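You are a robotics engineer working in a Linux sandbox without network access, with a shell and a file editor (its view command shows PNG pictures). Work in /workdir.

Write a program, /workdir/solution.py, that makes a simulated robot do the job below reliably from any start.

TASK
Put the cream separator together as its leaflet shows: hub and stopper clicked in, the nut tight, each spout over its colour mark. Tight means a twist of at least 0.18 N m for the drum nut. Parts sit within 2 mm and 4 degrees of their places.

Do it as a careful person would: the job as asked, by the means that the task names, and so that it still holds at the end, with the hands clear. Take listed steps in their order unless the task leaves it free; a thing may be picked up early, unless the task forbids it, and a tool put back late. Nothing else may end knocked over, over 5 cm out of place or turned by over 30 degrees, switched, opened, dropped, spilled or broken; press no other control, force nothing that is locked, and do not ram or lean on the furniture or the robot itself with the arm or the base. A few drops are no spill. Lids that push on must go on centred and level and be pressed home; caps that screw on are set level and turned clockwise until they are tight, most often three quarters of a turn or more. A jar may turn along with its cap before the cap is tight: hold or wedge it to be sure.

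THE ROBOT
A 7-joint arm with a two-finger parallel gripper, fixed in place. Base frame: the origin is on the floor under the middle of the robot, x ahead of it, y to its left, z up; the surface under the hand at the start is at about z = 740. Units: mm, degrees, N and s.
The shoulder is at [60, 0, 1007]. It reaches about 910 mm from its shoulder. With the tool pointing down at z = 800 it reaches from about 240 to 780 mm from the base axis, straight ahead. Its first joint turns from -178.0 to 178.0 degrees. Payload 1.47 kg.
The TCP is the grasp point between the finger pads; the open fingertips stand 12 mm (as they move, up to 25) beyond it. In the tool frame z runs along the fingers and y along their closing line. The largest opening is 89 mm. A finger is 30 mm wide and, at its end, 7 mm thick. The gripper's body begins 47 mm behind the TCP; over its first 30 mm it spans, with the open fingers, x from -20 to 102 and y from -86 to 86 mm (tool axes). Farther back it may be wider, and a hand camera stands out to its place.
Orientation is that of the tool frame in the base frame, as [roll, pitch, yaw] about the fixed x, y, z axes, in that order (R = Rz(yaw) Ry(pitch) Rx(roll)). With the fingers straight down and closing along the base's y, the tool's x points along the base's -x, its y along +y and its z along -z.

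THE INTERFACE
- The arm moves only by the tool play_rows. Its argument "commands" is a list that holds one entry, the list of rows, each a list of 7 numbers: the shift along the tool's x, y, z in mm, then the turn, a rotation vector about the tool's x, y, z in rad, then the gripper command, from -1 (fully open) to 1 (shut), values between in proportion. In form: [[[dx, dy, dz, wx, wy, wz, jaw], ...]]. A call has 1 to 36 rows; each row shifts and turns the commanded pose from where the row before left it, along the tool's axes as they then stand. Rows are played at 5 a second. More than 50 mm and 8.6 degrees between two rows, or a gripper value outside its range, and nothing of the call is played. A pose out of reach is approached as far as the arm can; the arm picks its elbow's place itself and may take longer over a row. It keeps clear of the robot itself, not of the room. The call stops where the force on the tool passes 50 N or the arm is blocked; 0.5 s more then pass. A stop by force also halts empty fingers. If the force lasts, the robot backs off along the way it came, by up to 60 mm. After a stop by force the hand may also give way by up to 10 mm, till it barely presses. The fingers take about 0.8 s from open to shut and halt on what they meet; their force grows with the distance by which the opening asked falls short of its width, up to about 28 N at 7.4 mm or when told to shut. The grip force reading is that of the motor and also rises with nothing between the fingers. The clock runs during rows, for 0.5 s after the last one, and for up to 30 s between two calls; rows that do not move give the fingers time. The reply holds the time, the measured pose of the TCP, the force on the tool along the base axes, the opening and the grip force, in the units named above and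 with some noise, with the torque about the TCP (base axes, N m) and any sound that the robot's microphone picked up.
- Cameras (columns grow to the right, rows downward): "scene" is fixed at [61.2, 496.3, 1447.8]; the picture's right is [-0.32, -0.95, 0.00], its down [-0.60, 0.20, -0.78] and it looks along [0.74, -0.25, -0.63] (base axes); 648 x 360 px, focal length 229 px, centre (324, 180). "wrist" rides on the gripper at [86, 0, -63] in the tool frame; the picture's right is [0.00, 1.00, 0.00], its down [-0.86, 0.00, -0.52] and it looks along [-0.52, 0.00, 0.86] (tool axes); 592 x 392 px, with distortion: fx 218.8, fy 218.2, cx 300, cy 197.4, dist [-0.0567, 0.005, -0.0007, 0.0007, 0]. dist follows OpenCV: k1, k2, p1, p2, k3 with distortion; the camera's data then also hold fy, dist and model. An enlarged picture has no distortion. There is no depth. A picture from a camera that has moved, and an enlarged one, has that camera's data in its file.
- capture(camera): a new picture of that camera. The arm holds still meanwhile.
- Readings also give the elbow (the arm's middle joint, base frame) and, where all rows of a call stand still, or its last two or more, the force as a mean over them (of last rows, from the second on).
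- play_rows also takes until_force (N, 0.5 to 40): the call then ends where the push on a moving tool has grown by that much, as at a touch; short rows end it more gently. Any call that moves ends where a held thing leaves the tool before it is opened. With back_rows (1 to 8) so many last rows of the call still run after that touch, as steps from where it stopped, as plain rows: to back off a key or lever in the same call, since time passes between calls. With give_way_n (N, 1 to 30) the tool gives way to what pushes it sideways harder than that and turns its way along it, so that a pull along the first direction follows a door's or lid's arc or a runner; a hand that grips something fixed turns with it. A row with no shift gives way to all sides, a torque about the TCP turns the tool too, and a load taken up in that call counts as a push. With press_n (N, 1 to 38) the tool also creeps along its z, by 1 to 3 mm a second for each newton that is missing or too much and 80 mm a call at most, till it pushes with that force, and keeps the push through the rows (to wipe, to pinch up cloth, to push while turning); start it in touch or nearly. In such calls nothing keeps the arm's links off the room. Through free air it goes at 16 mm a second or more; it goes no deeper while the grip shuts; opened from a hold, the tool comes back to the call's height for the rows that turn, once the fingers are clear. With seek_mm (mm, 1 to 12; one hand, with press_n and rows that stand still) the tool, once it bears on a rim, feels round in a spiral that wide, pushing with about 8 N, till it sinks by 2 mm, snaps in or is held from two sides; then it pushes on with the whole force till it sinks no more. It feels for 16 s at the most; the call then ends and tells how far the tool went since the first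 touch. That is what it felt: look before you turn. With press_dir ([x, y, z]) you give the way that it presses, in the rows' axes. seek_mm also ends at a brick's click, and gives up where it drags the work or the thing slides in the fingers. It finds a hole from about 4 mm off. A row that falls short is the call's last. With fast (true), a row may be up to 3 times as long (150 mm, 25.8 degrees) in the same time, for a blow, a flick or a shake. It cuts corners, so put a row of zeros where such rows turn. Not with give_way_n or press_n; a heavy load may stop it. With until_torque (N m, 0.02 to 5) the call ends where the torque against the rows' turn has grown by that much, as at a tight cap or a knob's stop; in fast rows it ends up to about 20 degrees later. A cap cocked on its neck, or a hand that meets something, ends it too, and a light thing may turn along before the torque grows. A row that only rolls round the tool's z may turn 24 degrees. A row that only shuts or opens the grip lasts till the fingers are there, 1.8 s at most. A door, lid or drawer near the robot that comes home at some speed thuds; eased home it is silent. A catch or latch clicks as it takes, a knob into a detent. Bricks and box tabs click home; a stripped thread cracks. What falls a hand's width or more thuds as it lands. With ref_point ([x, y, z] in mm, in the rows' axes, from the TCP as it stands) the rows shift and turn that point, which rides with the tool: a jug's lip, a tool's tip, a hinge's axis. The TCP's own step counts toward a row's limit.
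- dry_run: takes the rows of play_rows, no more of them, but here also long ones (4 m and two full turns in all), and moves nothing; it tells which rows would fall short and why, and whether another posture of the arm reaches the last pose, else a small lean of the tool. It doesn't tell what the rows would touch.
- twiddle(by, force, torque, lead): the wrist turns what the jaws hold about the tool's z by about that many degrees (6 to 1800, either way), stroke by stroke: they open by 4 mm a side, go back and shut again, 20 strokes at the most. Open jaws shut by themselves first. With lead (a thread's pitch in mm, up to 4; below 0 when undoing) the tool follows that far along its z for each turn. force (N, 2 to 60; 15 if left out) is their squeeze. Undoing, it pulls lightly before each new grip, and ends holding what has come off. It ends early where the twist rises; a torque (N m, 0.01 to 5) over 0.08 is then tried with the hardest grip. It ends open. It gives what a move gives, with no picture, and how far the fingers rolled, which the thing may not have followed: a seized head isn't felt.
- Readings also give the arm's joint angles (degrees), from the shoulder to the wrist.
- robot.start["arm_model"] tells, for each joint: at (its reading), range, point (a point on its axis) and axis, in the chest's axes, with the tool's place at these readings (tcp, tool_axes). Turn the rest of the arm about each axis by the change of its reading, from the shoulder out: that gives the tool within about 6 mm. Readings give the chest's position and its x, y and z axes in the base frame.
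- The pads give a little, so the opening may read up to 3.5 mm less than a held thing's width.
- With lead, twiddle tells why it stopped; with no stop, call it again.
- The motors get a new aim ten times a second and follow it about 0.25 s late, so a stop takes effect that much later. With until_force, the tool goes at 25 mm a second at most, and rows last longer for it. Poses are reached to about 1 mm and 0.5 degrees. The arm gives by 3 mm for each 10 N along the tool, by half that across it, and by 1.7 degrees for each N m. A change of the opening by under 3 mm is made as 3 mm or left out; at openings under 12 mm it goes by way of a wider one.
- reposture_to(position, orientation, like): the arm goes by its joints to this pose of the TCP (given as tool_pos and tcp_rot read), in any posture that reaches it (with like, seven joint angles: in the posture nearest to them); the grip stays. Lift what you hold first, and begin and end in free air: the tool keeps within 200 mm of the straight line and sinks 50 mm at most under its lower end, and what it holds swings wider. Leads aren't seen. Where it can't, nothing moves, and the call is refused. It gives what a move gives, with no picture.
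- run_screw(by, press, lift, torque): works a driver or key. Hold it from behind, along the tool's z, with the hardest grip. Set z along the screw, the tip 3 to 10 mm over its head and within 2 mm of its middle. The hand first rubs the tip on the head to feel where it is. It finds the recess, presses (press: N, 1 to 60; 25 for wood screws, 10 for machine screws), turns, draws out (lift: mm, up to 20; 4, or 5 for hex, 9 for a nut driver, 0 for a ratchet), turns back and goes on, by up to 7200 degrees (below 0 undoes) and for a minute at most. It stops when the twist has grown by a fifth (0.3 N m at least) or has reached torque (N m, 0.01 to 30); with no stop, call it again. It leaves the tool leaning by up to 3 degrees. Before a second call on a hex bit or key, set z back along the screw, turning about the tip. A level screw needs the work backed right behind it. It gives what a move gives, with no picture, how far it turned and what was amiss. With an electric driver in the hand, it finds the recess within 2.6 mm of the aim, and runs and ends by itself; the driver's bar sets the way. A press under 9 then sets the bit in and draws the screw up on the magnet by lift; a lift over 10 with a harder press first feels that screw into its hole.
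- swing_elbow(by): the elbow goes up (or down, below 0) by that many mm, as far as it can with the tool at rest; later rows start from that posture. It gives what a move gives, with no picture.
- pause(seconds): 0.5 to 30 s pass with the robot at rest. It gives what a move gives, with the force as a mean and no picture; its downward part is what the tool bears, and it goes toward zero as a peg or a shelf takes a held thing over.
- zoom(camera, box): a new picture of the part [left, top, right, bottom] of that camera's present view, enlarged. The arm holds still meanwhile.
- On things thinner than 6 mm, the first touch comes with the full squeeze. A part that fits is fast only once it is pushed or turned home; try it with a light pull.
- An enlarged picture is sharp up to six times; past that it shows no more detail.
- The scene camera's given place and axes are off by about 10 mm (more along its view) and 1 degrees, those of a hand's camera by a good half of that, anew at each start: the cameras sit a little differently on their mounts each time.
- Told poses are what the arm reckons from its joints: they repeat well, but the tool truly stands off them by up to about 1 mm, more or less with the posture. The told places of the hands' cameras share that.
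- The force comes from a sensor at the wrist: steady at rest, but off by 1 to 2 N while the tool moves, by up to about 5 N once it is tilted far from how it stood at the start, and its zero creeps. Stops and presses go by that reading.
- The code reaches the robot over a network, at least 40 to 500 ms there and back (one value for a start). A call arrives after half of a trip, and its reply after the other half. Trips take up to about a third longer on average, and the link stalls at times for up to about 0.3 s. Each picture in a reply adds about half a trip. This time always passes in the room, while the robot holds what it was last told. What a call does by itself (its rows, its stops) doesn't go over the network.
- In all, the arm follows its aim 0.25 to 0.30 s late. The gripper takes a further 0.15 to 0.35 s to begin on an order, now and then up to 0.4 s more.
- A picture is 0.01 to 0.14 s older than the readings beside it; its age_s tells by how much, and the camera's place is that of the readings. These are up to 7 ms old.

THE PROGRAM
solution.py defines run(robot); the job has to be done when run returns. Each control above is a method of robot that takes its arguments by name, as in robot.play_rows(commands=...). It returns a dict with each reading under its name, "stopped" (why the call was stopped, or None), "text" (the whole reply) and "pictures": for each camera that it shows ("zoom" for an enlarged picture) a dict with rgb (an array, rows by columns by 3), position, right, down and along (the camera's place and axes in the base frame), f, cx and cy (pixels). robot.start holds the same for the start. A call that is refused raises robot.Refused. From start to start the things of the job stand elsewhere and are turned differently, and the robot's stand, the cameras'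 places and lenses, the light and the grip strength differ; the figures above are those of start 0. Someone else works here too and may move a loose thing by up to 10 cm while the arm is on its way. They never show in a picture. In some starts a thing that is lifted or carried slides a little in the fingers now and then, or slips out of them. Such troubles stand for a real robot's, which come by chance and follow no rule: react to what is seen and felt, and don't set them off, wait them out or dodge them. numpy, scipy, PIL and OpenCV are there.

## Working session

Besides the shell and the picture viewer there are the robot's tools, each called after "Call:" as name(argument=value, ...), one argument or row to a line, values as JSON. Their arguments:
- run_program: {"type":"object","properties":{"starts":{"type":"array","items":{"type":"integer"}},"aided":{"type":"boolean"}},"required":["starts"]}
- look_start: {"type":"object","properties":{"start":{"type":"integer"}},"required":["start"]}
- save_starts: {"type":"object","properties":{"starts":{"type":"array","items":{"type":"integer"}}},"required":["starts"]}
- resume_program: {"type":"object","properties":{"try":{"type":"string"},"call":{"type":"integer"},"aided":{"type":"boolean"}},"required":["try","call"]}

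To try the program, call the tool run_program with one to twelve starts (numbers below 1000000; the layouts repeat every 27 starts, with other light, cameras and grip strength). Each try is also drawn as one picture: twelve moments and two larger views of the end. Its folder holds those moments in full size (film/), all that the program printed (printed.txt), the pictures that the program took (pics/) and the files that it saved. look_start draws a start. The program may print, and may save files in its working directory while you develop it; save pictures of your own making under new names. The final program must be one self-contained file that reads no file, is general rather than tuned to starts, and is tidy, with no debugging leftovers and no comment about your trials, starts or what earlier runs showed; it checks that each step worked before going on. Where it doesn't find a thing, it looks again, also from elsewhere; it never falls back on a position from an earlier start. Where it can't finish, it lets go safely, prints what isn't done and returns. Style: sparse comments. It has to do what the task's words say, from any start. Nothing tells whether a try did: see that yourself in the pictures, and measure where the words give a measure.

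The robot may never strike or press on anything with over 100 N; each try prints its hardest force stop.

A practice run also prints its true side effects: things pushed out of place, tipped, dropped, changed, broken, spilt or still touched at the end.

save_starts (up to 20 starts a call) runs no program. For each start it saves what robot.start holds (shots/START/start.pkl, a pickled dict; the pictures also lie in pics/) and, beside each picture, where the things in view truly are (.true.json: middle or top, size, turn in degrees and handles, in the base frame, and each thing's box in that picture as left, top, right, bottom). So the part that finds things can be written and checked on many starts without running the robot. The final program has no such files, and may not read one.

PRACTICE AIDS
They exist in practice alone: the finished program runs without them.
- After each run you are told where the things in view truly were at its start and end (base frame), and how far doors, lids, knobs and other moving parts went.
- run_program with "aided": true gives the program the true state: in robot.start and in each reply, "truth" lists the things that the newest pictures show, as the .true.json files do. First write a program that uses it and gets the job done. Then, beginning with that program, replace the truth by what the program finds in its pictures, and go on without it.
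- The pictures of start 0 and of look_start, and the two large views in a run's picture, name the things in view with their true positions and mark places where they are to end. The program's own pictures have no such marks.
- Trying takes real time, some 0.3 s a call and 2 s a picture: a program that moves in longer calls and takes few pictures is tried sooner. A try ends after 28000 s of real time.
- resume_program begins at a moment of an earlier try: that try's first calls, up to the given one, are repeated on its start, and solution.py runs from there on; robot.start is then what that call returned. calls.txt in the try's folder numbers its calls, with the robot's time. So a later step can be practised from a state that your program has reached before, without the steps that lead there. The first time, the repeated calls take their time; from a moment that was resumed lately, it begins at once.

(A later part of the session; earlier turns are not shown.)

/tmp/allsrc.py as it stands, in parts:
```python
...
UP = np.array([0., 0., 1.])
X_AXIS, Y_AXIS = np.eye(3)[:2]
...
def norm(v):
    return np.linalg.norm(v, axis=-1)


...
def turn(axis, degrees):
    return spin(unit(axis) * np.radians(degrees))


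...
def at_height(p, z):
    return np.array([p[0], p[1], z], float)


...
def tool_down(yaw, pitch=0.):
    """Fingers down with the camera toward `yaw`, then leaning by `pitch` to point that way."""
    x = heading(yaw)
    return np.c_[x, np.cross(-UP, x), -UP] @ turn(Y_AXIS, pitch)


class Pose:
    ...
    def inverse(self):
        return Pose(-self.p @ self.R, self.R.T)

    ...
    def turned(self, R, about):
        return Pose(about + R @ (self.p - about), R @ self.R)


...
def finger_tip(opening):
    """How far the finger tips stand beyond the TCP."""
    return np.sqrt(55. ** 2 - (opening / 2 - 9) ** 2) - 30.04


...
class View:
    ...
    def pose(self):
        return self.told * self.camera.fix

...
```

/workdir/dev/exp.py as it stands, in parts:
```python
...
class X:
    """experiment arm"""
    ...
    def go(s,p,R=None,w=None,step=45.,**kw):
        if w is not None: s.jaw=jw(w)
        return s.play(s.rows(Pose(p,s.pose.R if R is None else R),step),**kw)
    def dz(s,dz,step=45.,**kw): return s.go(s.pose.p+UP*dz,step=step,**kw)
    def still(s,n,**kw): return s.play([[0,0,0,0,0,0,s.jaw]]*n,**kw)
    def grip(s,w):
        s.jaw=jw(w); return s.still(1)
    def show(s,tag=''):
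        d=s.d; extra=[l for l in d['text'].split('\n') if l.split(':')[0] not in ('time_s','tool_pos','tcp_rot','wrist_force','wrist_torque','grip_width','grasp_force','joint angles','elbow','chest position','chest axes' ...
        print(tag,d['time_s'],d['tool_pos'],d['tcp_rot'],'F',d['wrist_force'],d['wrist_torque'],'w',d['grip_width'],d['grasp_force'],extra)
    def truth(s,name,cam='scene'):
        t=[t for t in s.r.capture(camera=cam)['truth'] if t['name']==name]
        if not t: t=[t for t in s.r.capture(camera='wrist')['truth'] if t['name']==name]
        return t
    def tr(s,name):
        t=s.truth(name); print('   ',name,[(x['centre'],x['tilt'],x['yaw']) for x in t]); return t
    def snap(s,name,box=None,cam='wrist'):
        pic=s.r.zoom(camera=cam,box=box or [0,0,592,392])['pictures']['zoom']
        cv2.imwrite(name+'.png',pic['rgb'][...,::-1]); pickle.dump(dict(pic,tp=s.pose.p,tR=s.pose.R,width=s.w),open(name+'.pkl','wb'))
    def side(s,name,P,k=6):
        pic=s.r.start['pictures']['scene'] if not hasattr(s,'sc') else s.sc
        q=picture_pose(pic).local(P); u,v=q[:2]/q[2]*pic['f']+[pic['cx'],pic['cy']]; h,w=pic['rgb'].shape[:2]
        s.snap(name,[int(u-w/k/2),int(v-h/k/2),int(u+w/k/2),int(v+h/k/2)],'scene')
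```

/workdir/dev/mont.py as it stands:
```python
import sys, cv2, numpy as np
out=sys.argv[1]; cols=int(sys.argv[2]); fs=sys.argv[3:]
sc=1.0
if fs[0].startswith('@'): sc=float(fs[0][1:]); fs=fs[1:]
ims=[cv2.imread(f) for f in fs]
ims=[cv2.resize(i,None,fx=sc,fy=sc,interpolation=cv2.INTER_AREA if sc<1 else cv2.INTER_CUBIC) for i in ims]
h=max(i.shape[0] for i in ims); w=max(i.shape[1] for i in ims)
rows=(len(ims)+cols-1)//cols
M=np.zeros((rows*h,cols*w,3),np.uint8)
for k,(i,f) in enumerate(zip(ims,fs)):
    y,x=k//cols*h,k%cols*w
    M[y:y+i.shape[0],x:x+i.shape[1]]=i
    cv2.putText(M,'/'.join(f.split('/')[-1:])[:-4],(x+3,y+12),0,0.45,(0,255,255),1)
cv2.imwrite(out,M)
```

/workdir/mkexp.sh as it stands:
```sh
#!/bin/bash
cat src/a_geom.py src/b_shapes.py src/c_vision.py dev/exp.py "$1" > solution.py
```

View /tmp/m.png

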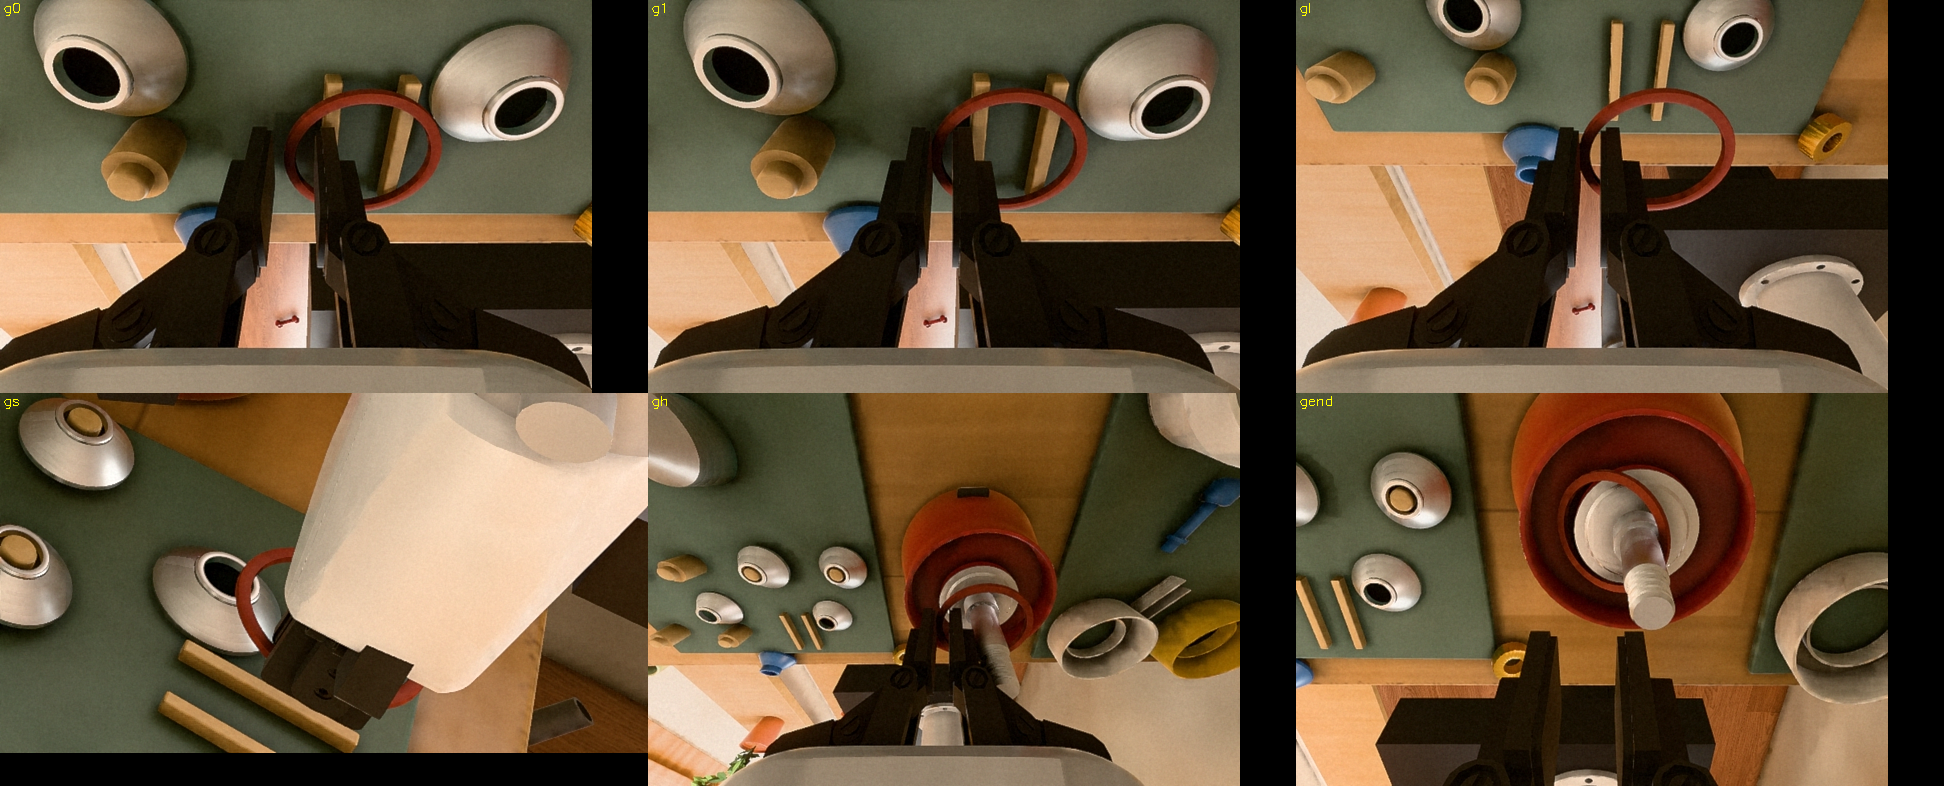

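```bash
cd /workdir && cat > /tmp/e.py <<'E'
def run(robot):
    a=X(robot); a.sc=robot.capture(camera='scene')['pictures']['scene']
    a.go(at_height(a.pose.p,960),tool_down(-20))
    c=np.array(a.tr('rubber gasket')[0]['centre'])
    a.go(at_height(c,960),w=67); a.go(at_height(c,800))
    for w,z in ((59,757),(56,757),(52,757),(45,757),(56,754),(56,758)):
        c=np.array(a.tr('rubber gasket')[0]['centre'])
        a.go(at_height(c,790),w=67)
        a.go(at_height(c,z+finger_tip(62)),step=3,until_force=3); a.show('down')
        a.grip(w); a.still(2); a.show('grip %d'%w)
        a.dz(12,step=6); a.show('lift'); a.tr('rubber gasket'); a.dz(30); a.dz(-30); a.tr('rubber gasket'); a.snap('g%d_%d'%(w,z),[100,130,492,390])
        a.dz(-11,step=6); a.grip(67)
E
./mkexp.sh /tmp/e.py
```

```text
(no output)
```

Call:
resume_program(
  try="runs/015_start20",
  call=60,
  aided=true,
)

```text
start 20: the program ran to its end; ended at 172 s after 83 calls; force stops 0; side effects: none; picture: runs/018_start20/film.png
truly, at the start (base frame, mm): separator housing middle [435.0, -27.0, 790.0], turned -88.0 degrees; rubber gasket middle [330.0, 200.0, 760.0], turned -91.0 degrees; cone disc middle [432.0, 370.0, 767.0], turned -90.0 degrees; cone disc middle [370.0, 290.0, 759.0], turned 76.0 degrees; cone disc middle [431.0, 198.0, 767.0], turned -90.0 degrees; cone disc middle [430.0, 112.0, 767.0], turned -90.0 degrees; cone disc middle [357.0, 150.0, 759.0], turned 134.0 degrees; long necked disc middle [264.0, 266.0, 758.0], turned -140.0 degrees; drum hood middle [541.0, 211.0, 777.0], turned -90.0 degrees; skim milk spout middle [351.0, -225.0, 771.0], turned 48.0 degrees; cream spout middle [324.0, -386.0, 771.0], turned -10.0 degrees; float chamber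 middle [601.0, 356.0, 765.0], turned 69.0 degrees; hollow float middle [473.0, -483.0, 754.0], turned 1.0 degrees; milk bowl middle [601.0, -207.0, 781.0], turned -90.0 degrees; drum hub middle [540.0, 116.0, 790.0], turned -90.0 degrees; drum nut middle [280.0, 64.0, 751.0], turned -168.0 degrees
truly, at the end (base frame, mm): separator housing middle [435.0, -27.0, 790.0], turned -88.0 degrees; rubber gasket middle [329.0, 200.0, 760.0], turned -92.0 degrees; cone disc middle [437.0, 368.0, 767.0], turned -91.0 degrees; cone disc middle [373.0, 290.0, 759.0], turned 75.0 degrees; cone disc middle [429.0, 196.0, 767.0], turned -92.0 degrees; cone disc middle [427.0, 110.0, 767.0], turned -94.0 degrees; cone disc middle [349.0, 149.0, 759.0], turned 132.0 degrees; long necked disc middle [251.0, 269.0, 752.0], turned -129.0 degrees; drum hood middle [539.0, 205.0, 777.0], turned -92.0 degrees; skim milk spout middle [351.0, -225.0, 771.0], turned 48.0 degrees; cream spout middle [324.0, -386.0, 771.0], turned -10.0 degrees; float chamber middle [605.0, 357.0, 764.0], turned 69.0 degrees; hollow float middle [473.0, -483.0, 754.0], turned 1.0 degrees; milk bowl middle [601.0, -207.0, 781.0], turned -90.0 degrees; drum hub middle [434.0, -27.0, 864.0], turned -90.0 degrees; drum nut middle [281.0, 62.0, 746.0], turned -168.0 degrees
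 [179.9, -0.2, -20.1] F [0.0, -0.2, 0.0] [0.03, -0.01, 0.0] w 56.8 0.7 []
    rubber gasket [([329.0, 200.0, 770.0], 0, -91.0)]
    rubber gasket [([329.0, 200.0, 760.0], 0, -91.0)]
    rubber gasket [([329.0, 200.0, 760.0], 0, -91.0)]
down 124.2 [329.0, 200.9, 777.3] [179.9, -0.2, -20.1] F [0.0, -0.1, 0.0] [0.02, 0.0, 0.0] w 66.8 0.0 []
grip 52 126.5 [328.9, 200.8, 777.3] [179.9, -0.2, -20.1] F [-0.2, -0.1, 0.1] [0.01, -0.03, 0.0] w 52.4 0.4 ['mean force: [-0.08, 0.01, 0.47]']
lift 127.5 [328.5, 200.4, 789.7] [179.9, -0.2, -20.0] F [-0.2, -0.1, 0.1] [0.01, -0.04, 0.0] w 51.6 0.1 []
    rubber gasket [([329.0, 200.0, 760.0], 0, -91.0)]
    rubber gasket [([329.0, 200.0, 760.0], 0, -91.0)]
    rubber gasket [([329.0, 200.0, 760.0], 0, -91.0)]
down 135.3 [328.3, 199.7, 777.2] [179.7, -0.2, -20.1] F [-0.2, 0.0, 0.1] [0.01, -0.04, 0.01] w 66.8 0.0 []
grip 45 139.1 [328.5, 199.8, 777.3] [180.0, -0.2, -19.6] F [-0.7, -1.1, 3.5] [-0.01, 0.0, 0.15] w 46.4 9.4 ['mean force: [-0.49, -1.12, 3.17]']
lift 140.7 [328.3, 199.7, 789.4] [180.0, -0.1, -20.2] F [0.1, -0.1, 0.1] [0.01, 0.01, 0.0] w 45.2 0.4 ['stopped in row 2: the held thing left the tool; the commanded pose is now the measured one']
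    rubber gasket [([330.0, 202.0, 760.0], 0, -92.0)]
    rubber gasket [([330.0, 202.0, 760.0], 0, -92.0)]
    rubber gasket [([330.0, 202.0, 760.0], 0, -92.0)]
down 149.6 [329.9, 202.5, 776.6] [179.8, -0.1, -20.2] F [-0.1, -0.2, 0.5] [0.04, -0.01, 0.01] w 67.2 0.2 ["stopped in row 3: the force on the tool changed by as much as was asked; the commanded pose now lies on the row's line, as far along as the tool got"]
grip 56 152.3 [329.5, 200.9, 776.7] [179.8, 0.0, -20.2] F [-0.2, -0.3, 0.3] [0.03, -0.03, 0.0] w 56.4 0.6 ['mean force: [-0.21, -0.19, 0.47]']
lift 153.3 [329.3, 202.0, 788.3] [179.8, 0.0, -20.2] F [-0.1, -0.1, -0.1] [0.01, -0.02, 0.0] w 56.4 0.0 []
    rubber gasket [([330.0, 201.0, 760.0], 0, -92.0)]
    rubber gasket [([330.0, 201.0, 760.0], 0, -92.0)]
    rubber gasket [([330.0, 201.0, 760.0], 0, -92.0)]
down 161.7 [329.8, 201.0, 778.6] [179.9, -0.2, -20.2] F [-0.2, -0.2, 0.0] [0.03, -0.02, 0.01] w 67.2 0.0 []
grip 56 164.2 [329.6, 200.9, 778.4] [179.9, -0.2, -20.2] F [-0.1, -0.3, 0.3] [0.03, -0.01, 0.01] w 56.4 0.3 ['mean force: [-0.11, -0.19, 0.3]']
lift 165.3 [329.6, 200.7, 790.3] [179.9, -0.2, -20.2] F [-0.2, -0.3, -0.1] [0.06, -0.03, 0.0] w 56.4 0.1 []
    rubber gasket [([329.0, 200.0, 760.0], 0, -92.0)]
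    rubber gasket [([329.0, 200.0, 760.0], 0, -92.0)]
```

```bash
cd /workdir/runs/018_start20 && python ../../dev/mont.py /tmp/m.png 3 g*.png; cut -c1-150 printed.txt
```

```text
    rubber gasket [([330.0, 200.0, 760.0], 0, -91.0)]
    rubber gasket [([330.0, 200.0, 760.0], 0, -91.0)]
down 101.2 [330.6, 199.8, 777.7] [179.8, 0.0, -20.1] F [0.1, -0.2, 0.0] [0.03, 0.01, 0.01] w 67.2 0.0 []
grip 59 103.5 [330.5, 199.7, 777.6] [179.8, 0.0, -20.1] F [0.0, -0.2, 0.2] [0.03, 0.0, 0.01] w 60.0 0.7 ['mean force: [-0.04, -0.16, 0.15]']
lift 104.5 [329.9, 200.2, 789.7] [179.9, -0.1, -20.1] F [-0.2, -0.1, -0.1] [0.01, -0.03, 0.0] w 59.2 0.0 []
    rubber gasket [([329.0, 200.0, 760.0], 0, -91.0)]
    rubber gasket [([329.0, 200.0, 760.0], 0, -91.0)]
    rubber gasket [([329.0, 200.0, 760.0], 0, -91.0)]
down 112.5 [328.7, 200.4, 777.6] [179.9, -0.2, -20.1] F [-0.1, -0.2, 0.0] [0.03, -0.03, 0.01] w 67.6 0.0 []
grip 56 114.8 [328.6, 200.3, 777.5] [179.9, -0.2, -20.1] F [-0.1, -0.2, -0.2] [0.03, -0.02, 0.0] w 56.8 0.3 ['mean force: [-0.04, -0.33, -0.04]']
lift 115.9 [328.2, 200.2, 789.2] [179.9, -0.2, -20.1] F [0.0, -0.2, 0.0] [0.03, -0.01, 0.0] w 56.8 0.7 []
    rubber gasket [([329.0, 200.0, 770.0], 0, -91.0)]
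    rubber gasket [([329.0, 200.0, 760.0], 0, -91.0)]
    rubber gasket [([329.0, 200.0, 760.0], 0, -91.0)]
down 124.2 [329.0, 200.9, 777.3] [179.9, -0.2, -20.1] F [0.0, -0.1, 0.0] [0.02, 0.0, 0.0] w 66.8 0.0 []
grip 52 126.5 [328.9, 200.8, 777.3] [179.9, -0.2, -20.1] F [-0.2, -0.1, 0.1] [0.01, -0.03, 0.0] w 52.4 0.4 ['mean force: [-0.08, 0.01, 0.47]']
lift 127.5 [328.5, 200.4, 789.7] [179.9, -0.2, -20.0] F [-0.2, -0.1, 0.1] [0.01, -0.04, 0.0] w 51.6 0.1 []
    rubber gasket [([329.0, 200.0, 760.0], 0, -91.0)]
    rubber gasket [([329.0, 200.0, 760.0], 0, -91.0)]
    rubber gasket [([329.0, 200.0, 760.0], 0, -91.0)]
down 135.3 [328.3, 199.7, 777.2] [179.7, -0.2, -20.1] F [-0.2, 0.0, 0.1] [0.01, -0.04, 0.01] w 66.8 0.0 []
grip 45 139.1 [328.5, 199.8, 777.3] [180.0, -0.2, -19.6] F [-0.7, -1.1, 3.5] [-0.01, 0.0, 0.15] w 46.4 9.4 ['mean force: [-0.49, -1.12, 3.17]']
lift 140.7 [328.3, 199.7, 789.4] [180.0, -0.1, -20.2] F [0.1, -0.1, 0.1] [0.01, 0.01, 0.0] w 45.2 0.4 ['stopped in row 2: the held thing left the tool
    rubber gasket [([330.0, 202.0, 760.0], 0, -92.0)]
    rubber gasket [([330.0, 202.0, 760.0], 0, -92.0)]
    rubber gasket [([330.0, 202.0, 760.0], 0, -92.0)]
down 149.6 [329.9, 202.5, 776.6] [179.8, -0.1, -20.2] F [-0.1, -0.2, 0.5] [0.04, -0.01, 0.01] w 67.2 0.2 ["stopped in row 3: the force on the tool cha
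grip 56 152.3 [329.5, 200.9, 776.7] [179.8, 0.0, -20.2] F [-0.2, -0.3, 0.3] [0.03, -0.03, 0.0] w 56.4 0.6 ['mean force: [-0.21, -0.19, 0.47]']
lift 153.3 [329.3, 202.0, 788.3] [179.8, 0.0, -20.2] F [-0.1, -0.1, -0.1] [0.01, -0.02, 0.0] w 56.4 0.0 []
    rubber gasket [([330.0, 201.0, 760.0], 0, -92.0)]
    rubber gasket [([330.0, 201.0, 760.0], 0, -92.0)]
    rubber gasket [([330.0, 201.0, 760.0], 0, -92.0)]
down 161.7 [329.8, 201.0, 778.6] [179.9, -0.2, -20.2] F [-0.2, -0.2, 0.0] [0.03, -0.02, 0.01] w 67.2 0.0 []
grip 56 164.2 [329.6, 200.9, 778.4] [179.9, -0.2, -20.2] F [-0.1, -0.3, 0.3] [0.03, -0.01, 0.01] w 56.4 0.3 ['mean force: [-0.11, -0.19, 0.3]']
lift 165.3 [329.6, 200.7, 790.3] [179.9, -0.2, -20.2] F [-0.2, -0.3, -0.1] [0.06, -0.03, 0.0] w 56.4 0.1 []
    rubber gasket [([329.0, 200.0, 760.0], 0, -92.0)]
    rubber gasket [([329.0, 200.0, 760.0], 0, -92.0)]
```

View /tmp/m.png

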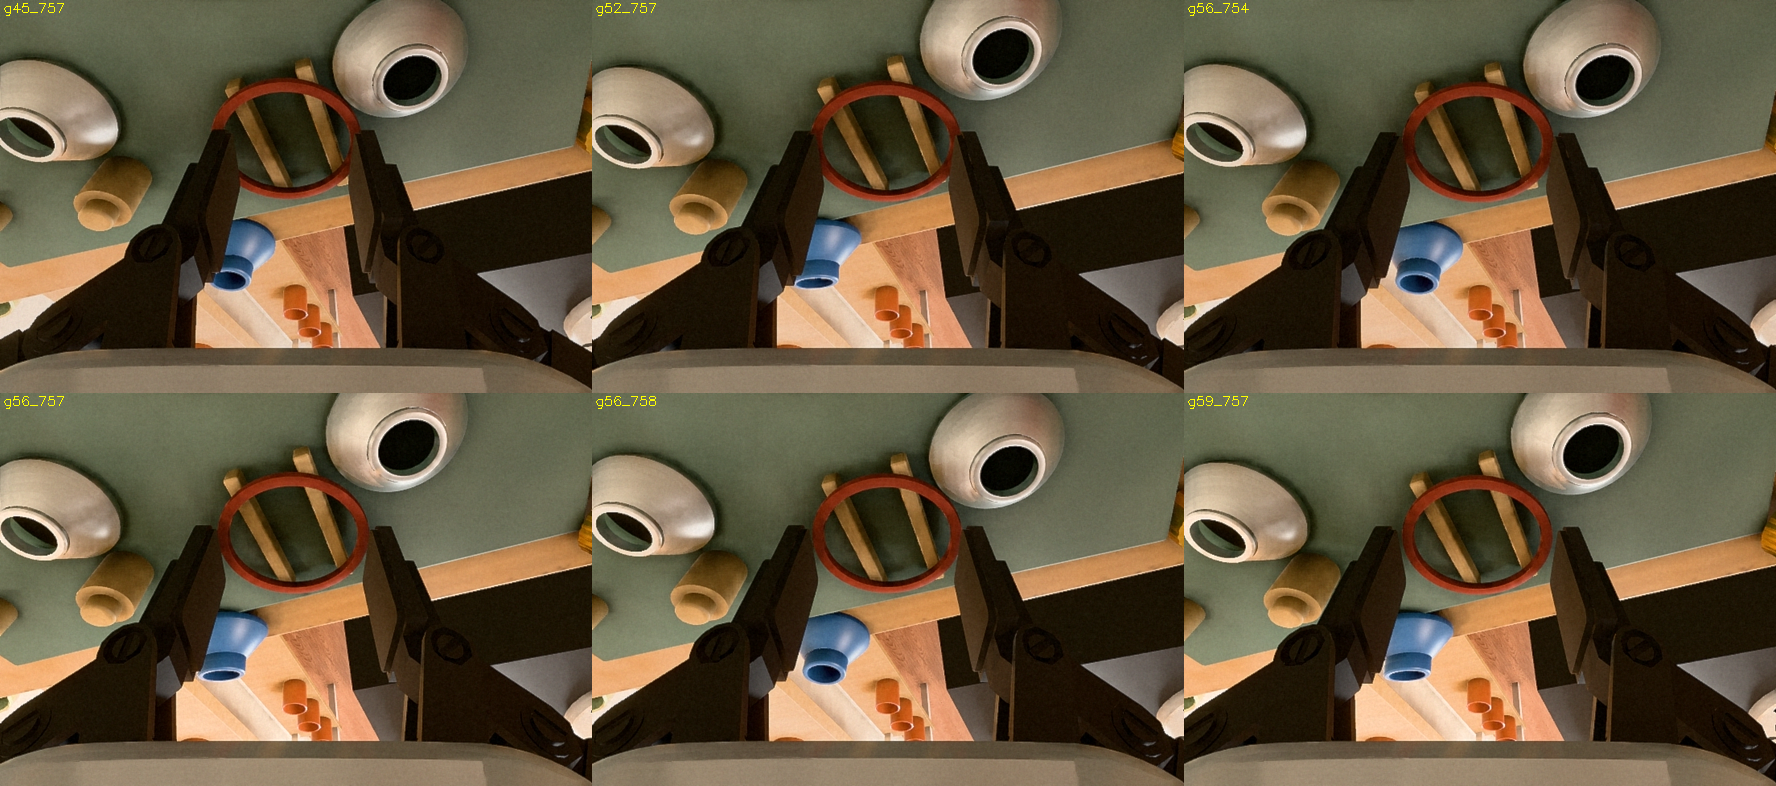

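```bash
cd /workdir && cat > /tmp/e.py <<'E'
def run(robot):
    a=X(robot); a.sc=robot.capture(camera='scene')['pictures']['scene']
    a.go(at_height(a.pose.p,960),tool_down(0))
    off=np.array([0,27,0.])
    c=np.array(a.tr('rubber gasket')[0]['centre'])+off
    a.go(at_height(c,960),w=16); a.go(at_height(c,800)); a.go(at_height(c,756+finger_tip(10)),step=2,until_force=3); a.show('down'); a.dz(.3)
    a.grip(0); a.show('grip')
    held=a.pose.inverse()*Pose(at_height(c-off,758))
    a.go(at_height(c,960),step=20); a.show('lift')
    H=np.array(a.tr('drum hub')[0]['centre'])*[1,1,0]+[.4,0,0]
    def at(z,t):
        T=Pose(H+UP*z).turned(turn(X_AXIS,-t),H+[0,30.5,z])*held.inverse(); return T.p,T.R
    a.go(*at(930,0)); a.go(*at(890,0),step=20); a.go(*at(870,28),step=10); a.show('tilted'); a.tr('rubber gasket'); a.snap('gh')
    a.go(*at(828,28),step=2,until_force=2); a.show('touch'); print(at(832.5,28)[0]); a.tr('rubber gasket'); a.snap('g1',[100,130,492,390]); a.side('gs',H+UP*840)
    a.grip(14); a.still(2); a.show('open'); a.tr('rubber gasket'); a.snap('g2',[100,130,492,390]); a.dz(20,step=4,until_force=3); a.show('up'); a.tr('rubber gasket');a.snap('g3',[100,130,492,390]); a.dz(60); a.go(H+[0,0,960],tool_down(0),w=80); a.snap('gend',[198,58,394,190]); a.tr('rubber gasket')
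E
./mkexp.sh /tmp/e.py
```

```text
(no output)
```

Call:
resume_program(
  try="runs/015_start20",
  call=60,
  aided=true,
)

```text
start 20: the program ran to its end; ended at 126 s after 30 calls; force stops 0; side effects: none; picture: runs/019_start20/film.png
truly, at the start (base frame, mm): separator housing middle [435.0, -27.0, 790.0], turned -88.0 degrees; rubber gasket middle [330.0, 200.0, 760.0], turned -91.0 degrees; cone disc middle [432.0, 370.0, 767.0], turned -90.0 degrees; cone disc middle [370.0, 290.0, 759.0], turned 76.0 degrees; cone disc middle [431.0, 198.0, 767.0], turned -90.0 degrees; cone disc middle [430.0, 112.0, 767.0], turned -90.0 degrees; cone disc middle [357.0, 150.0, 759.0], turned 134.0 degrees; long necked disc middle [264.0, 266.0, 758.0], turned -140.0 degrees; drum hood middle [541.0, 211.0, 777.0], turned -90.0 degrees; skim milk spout middle [351.0, -225.0, 771.0], turned 48.0 degrees; cream spout middle [324.0, -386.0, 771.0], turned -10.0 degrees; float chamber middle [601.0, 356.0, 765.0], turned 69.0 degrees; hollow float middle [473.0, -483.0, 754.0], turned 1.0 degrees; milk bowl middle [601.0, -207.0, 781.0], turned -90.0 degrees; drum hub middle [540.0, 116.0, 790.0], turned -90.0 degrees; drum nut middle [280.0, 64.0, 751.0], turned -168.0 degrees
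truly, at the end (base frame, mm): separator housing middle [435.0, -27.0, 790.0], turned -88.0 degrees; rubber gasket middle [434.0, -27.0, 834.0], turned -97.0 degrees; cone disc middle [432.0, 370.0, 767.0], turned -90.0 degrees; cone disc middle [370.0, 290.0, 759.0], turned 76.0 degrees; cone disc middle [431.0, 198.0, 767.0], turned -90.0 degrees; cone disc middle [430.0, 112.0, 767.0], turned -90.0 degrees; cone disc middle [357.0, 150.0, 759.0], turned 134.0 degrees; long necked disc middle [264.0, 266.0, 758.0], turned -140.0 degrees; drum hood middle [541.0, 211.0, 777.0], turned -90.0 degrees; skim milk spout middle [351.0, -225.0, 771.0], turned 48.0 degrees; cream spout middle [324.0, -386.0, 771.0], turned -10.0 degrees; float chamber middle [603.0, 365.0, 764.0], turned 67.0 degrees; milk bowl middle [601.0, -207.0, 781.0], turned -90.0 degrees; drum hub middle [434.0, -27.0, 864.0], turned -90.0 degrees; drum nut middle [280.0, 64.0, 751.0], turned -168.0 degrees; milk stopper middle [484.0, -252.0, 760.0], turned 97.0 degrees
    rubber gasket [([330.0, 200.0, 760.0], 0, -91.0)]
down 101.1 [330.4, 227.0, 783.2] [179.7, -0.1, 0.1] F [-0.1, -0.3, 0.5] [0.0, 0.01, 0.0] w 16.4 0.1 ["stopped in row 10: the force on the tool changed by as much as was asked; the commanded pose now lies on the row's line, as far along as the tool got"]
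grip 103.4 [330.4, 227.1, 783.2] [179.7, -0.1, 0.1] F [0.2, 0.0, 0.1] [-0.01, 0.03, 0.0] w 8.8 27.8 ['mean force: [0.05, -0.09, 0.13]']
lift 105.8 [329.7, 226.2, 960.1] [179.7, -0.1, 0.1] F [0.0, -0.2, 0.1] [0.03, -0.01, 0.0] w 8.8 28.6 []
    drum hub [([434.0, -27.0, 864.0], 0, -90.0)]
tilted 112.0 [434.2, 10.7, 893.5] [152.0, 0.2, -0.1] F [-0.4, -0.2, 0.2] [0.04, -0.03, 0.0] w 8.4 28.1 []
    rubber gasket [([434.0, -23.0, 885.0], 29, -99.0)]
touch 117.2 [434.2, 12.2, 856.4] [151.6, -0.1, 0.3] F [-0.8, 0.4, 0.5] [0.04, -0.03, 0.01] w 8.4 28.5 ["stopped in row 21: the force on the tool changed by as much as was asked; the commanded pose now lies on the row's line, as far along as the tool got"]
[434.8         12.32866157 856.34648265]
    rubber gasket [([434.0, -22.0, 849.0], 29, -98.0)]
open 120.0 [434.4, 12.0, 856.5] [151.6, -0.1, 0.3] F [-0.5, -0.2, 0.1] [0.03, -0.05, 0.01] w 13.6 0.1 ['mean force: [-0.43, -0.15, 0.17]']
    rubber gasket [([434.0, -27.0, 834.0], 0, -97.0)]
up 122.1 [434.0, 11.9, 876.2] [151.6, -0.1, 0.3] F [-0.5, -0.1, -0.1] [-0.01, -0.05, 0.0] w 13.6 0.1 []
    rubber gasket [([434.0, -27.0, 834.0], 0, -97.0)]
    rubber gasket [([434.0, -27.0, 834.0], 0, -97.0)]
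```

```bash
cd /workdir/runs/019_start20 && python ../../dev/mont.py /tmp/m.png 3 gh.png g1.png gs.png g2.png g3.png gend.png; tail -1 calls.txt
```

```text
90 125.4 s capture
```

View /tmp/m.png

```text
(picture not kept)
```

```bash
cd /workdir
cat > /tmp/e.py <<'E'
def run(robot):
    a=X(robot); a.sc=robot.capture(camera='scene')['pictures']['scene']
    H=np.array(a.tr('drum hub')[0]['centre'])*[1,1,0]+[.4,0,0]
    def carry(c,yaw,w0,ztip,w1,name):
        for k in range(3):
            a.go(at_height(c,960),tool_down(yaw),w=w0); a.go(at_height(c,ztip+finger_tip(w1)+40)); a.go(at_height(c,ztip+finger_tip(w1)),step=3,until_force=3); a.show('down')
            a.grip(0); a.show('grip'); z=a.pose.p[2]
            a.go(at_height(c,z+15),step=8); a.go(at_height(c,960)); a.show('lift')
            if a.w>5: return z
            a.grip(w0)
            c=min((np.array(t['centre']) for t in a.tr(name)),key=lambda p:norm(p-c))
    for i,(c,yaw,zt) in enumerate((([430,112,767],90,755),([431,198,767],90,755),([432,370,767],0,755),([370,290,759],-45,749),([357,150,759],0,749))):
        z=carry(np.array(c,float),yaw,60,zt,50,'cone disc'); base=z-(c[2]-9)
        e=[[0,0,0],[1,0,0],[0,-1.5,0],[0,0,0],[0,2.5,0]][i]
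        a.go(H+e+[0,0,960],tool_down(0)); a.go(H+e+[0,0,904+base-6],step=20); 
        if i==0: a.snap('d0')
        a.go(H+e+[0,0,860],step=3,until_force=3); a.show('touch'); print('   base at',a.pose.p[2]-base-824)
        a.grip(60); a.go(H+[0,0,960]); print('   ',[(t['centre'],t['tilt']) for t in a.truth('cone disc','wrist') if t['centre'][2]>800]); a.snap('d%d'%(i+1),[198,78,394,210])
E
./mkexp.sh /tmp/e.py
```

```text
(no output)
```

Call:
resume_program(
  try="runs/019_start20",
  call=90,
  aided=true,
)

```text
start 20: the program crashed; ended at 232 s after 66 calls; force stops 0; side effects: none; picture: runs/020_start20/film.png
truly, at the start (base frame, mm): separator housing middle [435.0, -27.0, 790.0], turned -88.0 degrees; rubber gasket middle [330.0, 200.0, 760.0], turned -91.0 degrees; cone disc middle [432.0, 370.0, 767.0], turned -90.0 degrees; cone disc middle [370.0, 290.0, 759.0], turned 76.0 degrees; cone disc middle [431.0, 198.0, 767.0], turned -90.0 degrees; cone disc middle [430.0, 112.0, 767.0], turned -90.0 degrees; cone disc middle [357.0, 150.0, 759.0], turned 134.0 degrees; long necked disc middle [264.0, 266.0, 758.0], turned -140.0 degrees; drum hood middle [541.0, 211.0, 777.0], turned -90.0 degrees; skim milk spout middle [351.0, -225.0, 771.0], turned 48.0 degrees; cream spout middle [324.0, -386.0, 771.0], turned -10.0 degrees; float chamber middle [601.0, 356.0, 765.0], turned 69.0 degrees; hollow float middle [473.0, -483.0, 754.0], turned 1.0 degrees; milk bowl middle [601.0, -207.0, 781.0], turned -90.0 degrees; drum hub middle [540.0, 116.0, 790.0], turned -90.0 degrees; drum nut middle [280.0, 64.0, 751.0], turned -168.0 degrees
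truly, at the end (base frame, mm): separator housing middle [435.0, -27.0, 790.0], turned -88.0 degrees; rubber gasket middle [434.0, -27.0, 834.0], turned -96.0 degrees; cone disc middle [434.0, -28.0, 854.0], turned -106.0 degrees; cone disc middle [390.0, 239.0, 759.0], turned 68.0 degrees; cone disc middle [435.0, -28.0, 849.0], turned -152.0 degrees; cone disc middle [434.0, -28.0, 844.0], turned 150.0 degrees; cone disc middle [358.0, 151.0, 759.0], turned 133.0 degrees; long necked disc middle [264.0, 267.0, 758.0], turned -139.0 degrees; drum hood middle [541.0, 211.0, 777.0], turned -90.0 degrees; skim milk spout middle [351.0, -225.0, 771.0], turned 48.0 degrees; float chamber middle [604.0, 366.0, 764.0], turned 66.0 degrees; hollow float middle [473.0, -483.0, 754.0], turned 1.0 degrees; milk bowl middle [601.0, -207.0, 781.0], turned -90.0 degrees; drum hub middle [434.0, -27.0, 864.0], turned -90.0 degrees; drum nut middle [280.0, 64.0, 751.0], turned -168.0 degrees; milk stopper middle [484.0, -252.0, 760.0], turned 97.0 degrees
.2 ["stopped in row 9: the force on the tool changed by as much as was asked; the commanded pose now lies on the row's line, as far along as the tool got"]
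grip 203.3 [370.1, 289.8, 791.8] [180.0, 0.2, -45.0] F [-0.2, -0.2, 0.1] [0.03, -0.03, 0.01] w 0.0 16.6 ['mean force: [-0.87, -0.9, 1.8]']
lift 205.8 [369.3, 290.7, 959.4] [-179.9, 0.1, -45.1] F [-0.3, -0.5, 0.0] [0.08, -0.05, 0.0] w 0.0 17.0 []
    cone disc [([434.0, -28.0, 854.0], 0, -106.0), ([391.0, 237.0, 759.0], 0, 76.0), ([435.0, -28.0, 849.0], 0, -152.0), ([434.0, -28.0, 844.0], 0, 150.0), ([358.0, 151.0, 759.0], 0, 133.0)]
down 213.4 [391.1, 236.9, 779.0] [179.8, -0.3, -45.0] F [-0.4, -0.4, 0.9] [0.03, 0.02, 0.01] w 60.4 0.0 ["stopped in row 13: the force on the tool changed by as much as was asked; the commanded pose now lies on the row's line, as far along as the tool got"]
grip 215.4 [393.1, 238.4, 789.3] [-179.8, -0.3, -45.0] F [-5.4, -6.0, 23.7] [-0.14, 0.15, 0.0] w 26.4 27.3 ['mean force: [-3.79, -3.88, 15.25]']
lift 218.0 [390.9, 237.2, 959.1] [-179.8, 0.0, -44.9] F [-0.8, -0.4, -0.3] [0.05, -0.12, 0.01] w 0.0 22.7 []
    cone disc [([434.0, -28.0, 854.0], 0, -106.0), ([391.0, 238.0, 759.0], 0, 67.0), ([435.0, -28.0, 849.0], 0, -152.0), ([434.0, -28.0, 844.0], 0, 150.0), ([358.0, 151.0, 759.0], 0, 133.0)]
down 225.4 [391.5, 237.6, 779.0] [179.7, 0.0, -44.9] F [-0.1, -0.4, 1.0] [0.06, 0.01, 0.0] w 60.0 0.5 ["stopped in row 13: the force on the tool changed by as much as was asked; the commanded pose now lies on the row's line, as far along as the tool got"]
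grip 226.9 [393.7, 239.4, 788.9] [-179.8, -0.3, -44.8] F [-4.6, -3.9, 22.7] [-0.06, 0.11, 0.05] w 26.4 27.9 ['mean force: [-2.3, -1.84, 10.54]']
lift 229.4 [390.7, 237.7, 960.2] [-179.9, -0.1, -44.9] F [-0.6, -0.5, 0.2] [0.07, -0.09, 0.0] w 0.0 20.7 []
    cone disc [([434.0, -28.0, 854.0], 0, -106.0), ([390.0, 239.0, 759.0], 0, 68.0), ([435.0, -28.0, 849.0], 0, -152.0), ([434.0, -28.0, 844.0], 0, 150.0), ([358.0, 151.0, 759.0], 0, 133.0)]
Traceback (most recent call last):
  File "solution.py", line 484, in run
    z=carry(np.array(c,float),yaw,60,zt,50,'cone disc'); base=z-(c[2]-9)
                                                              ~^^~~~~~~~
TypeError: unsupported operand type(s) for -: 'NoneType' and 'int'
```

```bash
cd /workdir/runs/020_start20 && python ../../dev/mont.py /tmp/m.png 3 d?.png; tail -1 calls.txt; cut -c1-170 printed.txt
```

```text
156 231.4 s capture
    drum hub [([434.0, -27.0, 864.0], 0, -90.0)]
down 134.6 [429.3, 112.0, 777.7] [180.0, 0.3, 89.9] F [-0.1, -0.2, 0.2] [0.03, -0.02, 0.0] w 60.4 0.1 []
grip 136.6 [429.4, 112.0, 777.8] [180.0, 0.3, 89.9] F [-0.1, -0.1, 0.1] [0.03, -0.03, 0.01] w 50.0 27.8 ['mean force: [0.01, -0.2, 0.16]']
lift 139.2 [430.2, 111.2, 959.4] [180.0, 0.3, 89.9] F [0.6, -0.4, -0.5] [0.05, 0.09, 0.0] w 50.0 27.6 []
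touch 147.0 [433.8, -26.9, 887.0] [-179.9, -0.1, -0.1] F [-0.5, -0.1, 0.8] [0.03, -0.01, 0.01] w 49.6 26.8 ["stopped in row 13: the force on the tool changed by as much a
   base at 43.200000000000045
    [([434.0, -28.0, 845.0], 3)]
down 157.7 [431.6, 197.5, 777.5] [-179.8, -0.1, 90.0] F [0.1, -0.1, 0.0] [0.01, 0.01, 0.01] w 60.4 0.0 []
grip 159.7 [431.6, 197.5, 777.7] [-179.8, -0.1, 90.0] F [-0.1, -0.1, 0.0] [0.02, -0.01, 0.0] w 50.0 28.2 ['mean force: [-0.03, -0.12, 0.02]']
lift 162.4 [431.0, 197.7, 960.1] [-179.8, -0.1, 90.0] F [0.0, 0.0, -0.4] [0.01, -0.01, 0.0] w 50.0 28.0 []
touch 168.4 [435.3, -26.9, 908.7] [179.8, -0.3, 0.1] F [-0.2, -0.2, 0.3] [0.03, 0.01, 0.01] w 50.0 27.5 ["stopped in row 5: the force on the tool changed by as much as wa
   base at 65.0
    [([435.0, -27.0, 849.0], 0), ([434.0, -28.0, 844.0], 0)]
down 180.0 [431.5, 369.5, 776.6] [-179.9, 0.0, 0.0] F [-0.2, -0.3, 0.2] [0.05, -0.04, 0.01] w 59.6 0.0 []
grip 182.0 [431.8, 369.6, 776.9] [-179.9, 0.0, 0.0] F [-0.2, -0.1, 0.2] [0.02, -0.03, 0.0] w 50.0 27.6 ['mean force: [-0.16, -0.17, 0.27]']
lift 184.5 [431.2, 369.9, 959.7] [-179.9, 0.1, 0.0] F [-0.2, -0.5, -0.3] [0.08, -0.04, 0.0] w 49.6 27.2 []
touch 192.2 [434.7, -28.3, 887.2] [-179.9, 0.0, 0.0] F [-0.6, 0.2, 0.2] [0.03, -0.04, 0.01] w 49.6 27.1 ["stopped in row 12: the force on the tool changed by as much as w
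   base at 44.30000000000007
    [([434.0, -28.0, 854.0], 0), ([435.0, -28.0, 849.0], 0), ([434.0, -28.0, 844.0], 0)]
down 201.7 [370.0, 290.0, 791.9] [179.9, 0.1, -45.1] F [-0.3, -0.5, 1.0] [0.03, -0.01, 0.01] w 60.8 0.2 ["stopped in row 9: the force on the tool changed by as much as wa
grip 203.3 [370.1, 289.8, 791.8] [180.0, 0.2, -45.0] F [-0.2, -0.2, 0.1] [0.03, -0.03, 0.01] w 0.0 16.6 ['mean force: [-0.87, -0.9, 1.8]']
lift 205.8 [369.3, 290.7, 959.4] [-179.9, 0.1, -45.1] F [-0.3, -0.5, 0.0] [0.08, -0.05, 0.0] w 0.0 17.0 []
    cone disc [([434.0, -28.0, 854.0], 0, -106.0), ([391.0, 237.0, 759.0], 0, 76.0), ([435.0, -28.0, 849.0], 0, -152.0), ([434.0, -28.0, 844.0], 0, 150.0), ([358.0, 151.0
down 213.4 [391.1, 236.9, 779.0] [179.8, -0.3, -45.0] F [-0.4, -0.4, 0.9] [0.03, 0.02, 0.01] w 60.4 0.0 ["stopped in row 13: the force on the tool changed by as much as w
grip 215.4 [393.1, 238.4, 789.3] [-179.8, -0.3, -45.0] F [-5.4, -6.0, 23.7] [-0.14, 0.15, 0.0] w 26.4 27.3 ['mean force: [-3.79, -3.88, 15.25]']
lift 218.0 [390.9, 237.2, 959.1] [-179.8, 0.0, -44.9] F [-0.8, -0.4, -0.3] [0.05, -0.12, 0.01] w 0.0 22.7 []
    cone disc [([434.0, -28.0, 854.0], 0, -106.0), ([391.0, 238.0, 759.0], 0, 67.0), ([435.0, -28.0, 849.0], 0, -152.0), ([434.0, -28.0, 844.0], 0, 150.0), ([358.0, 151.0
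down 225.4 [391.5, 237.6, 779.0] [179.7, 0.0, -44.9] F [-0.1, -0.4, 1.0] [0.06, 0.01, 0.0] w 60.0 0.5 ["stopped in row 13: the force on the tool changed by as much as was
grip 226.9 [393.7, 239.4, 788.9] [-179.8, -0.3, -44.8] F [-4.6, -3.9, 22.7] [-0.06, 0.11, 0.05] w 26.4 27.9 ['mean force: [-2.3, -1.84, 10.54]']
lift 229.4 [390.7, 237.7, 960.2] [-179.9, -0.1, -44.9] F [-0.6, -0.5, 0.2] [0.07, -0.09, 0.0] w 0.0 20.7 []
    cone disc [([434.0, -28.0, 854.0], 0, -106.0), ([390.0, 239.0, 759.0], 0, 68.0), ([435.0, -28.0, 849.0], 0, -152.0), ([434.0, -28.0, 844.0], 0, 150.0), ([358.0, 151.0
Traceback (most recent call last):
  File "solution.py", line 484, in run
    z=carry(np.array(c,float),yaw,60,zt,50,'cone disc'); base=z-(c[2]-9)
                                                              ~^^~~~~~~~
TypeError: unsupported operand type(s) for -: 'NoneType' and 'int'
```

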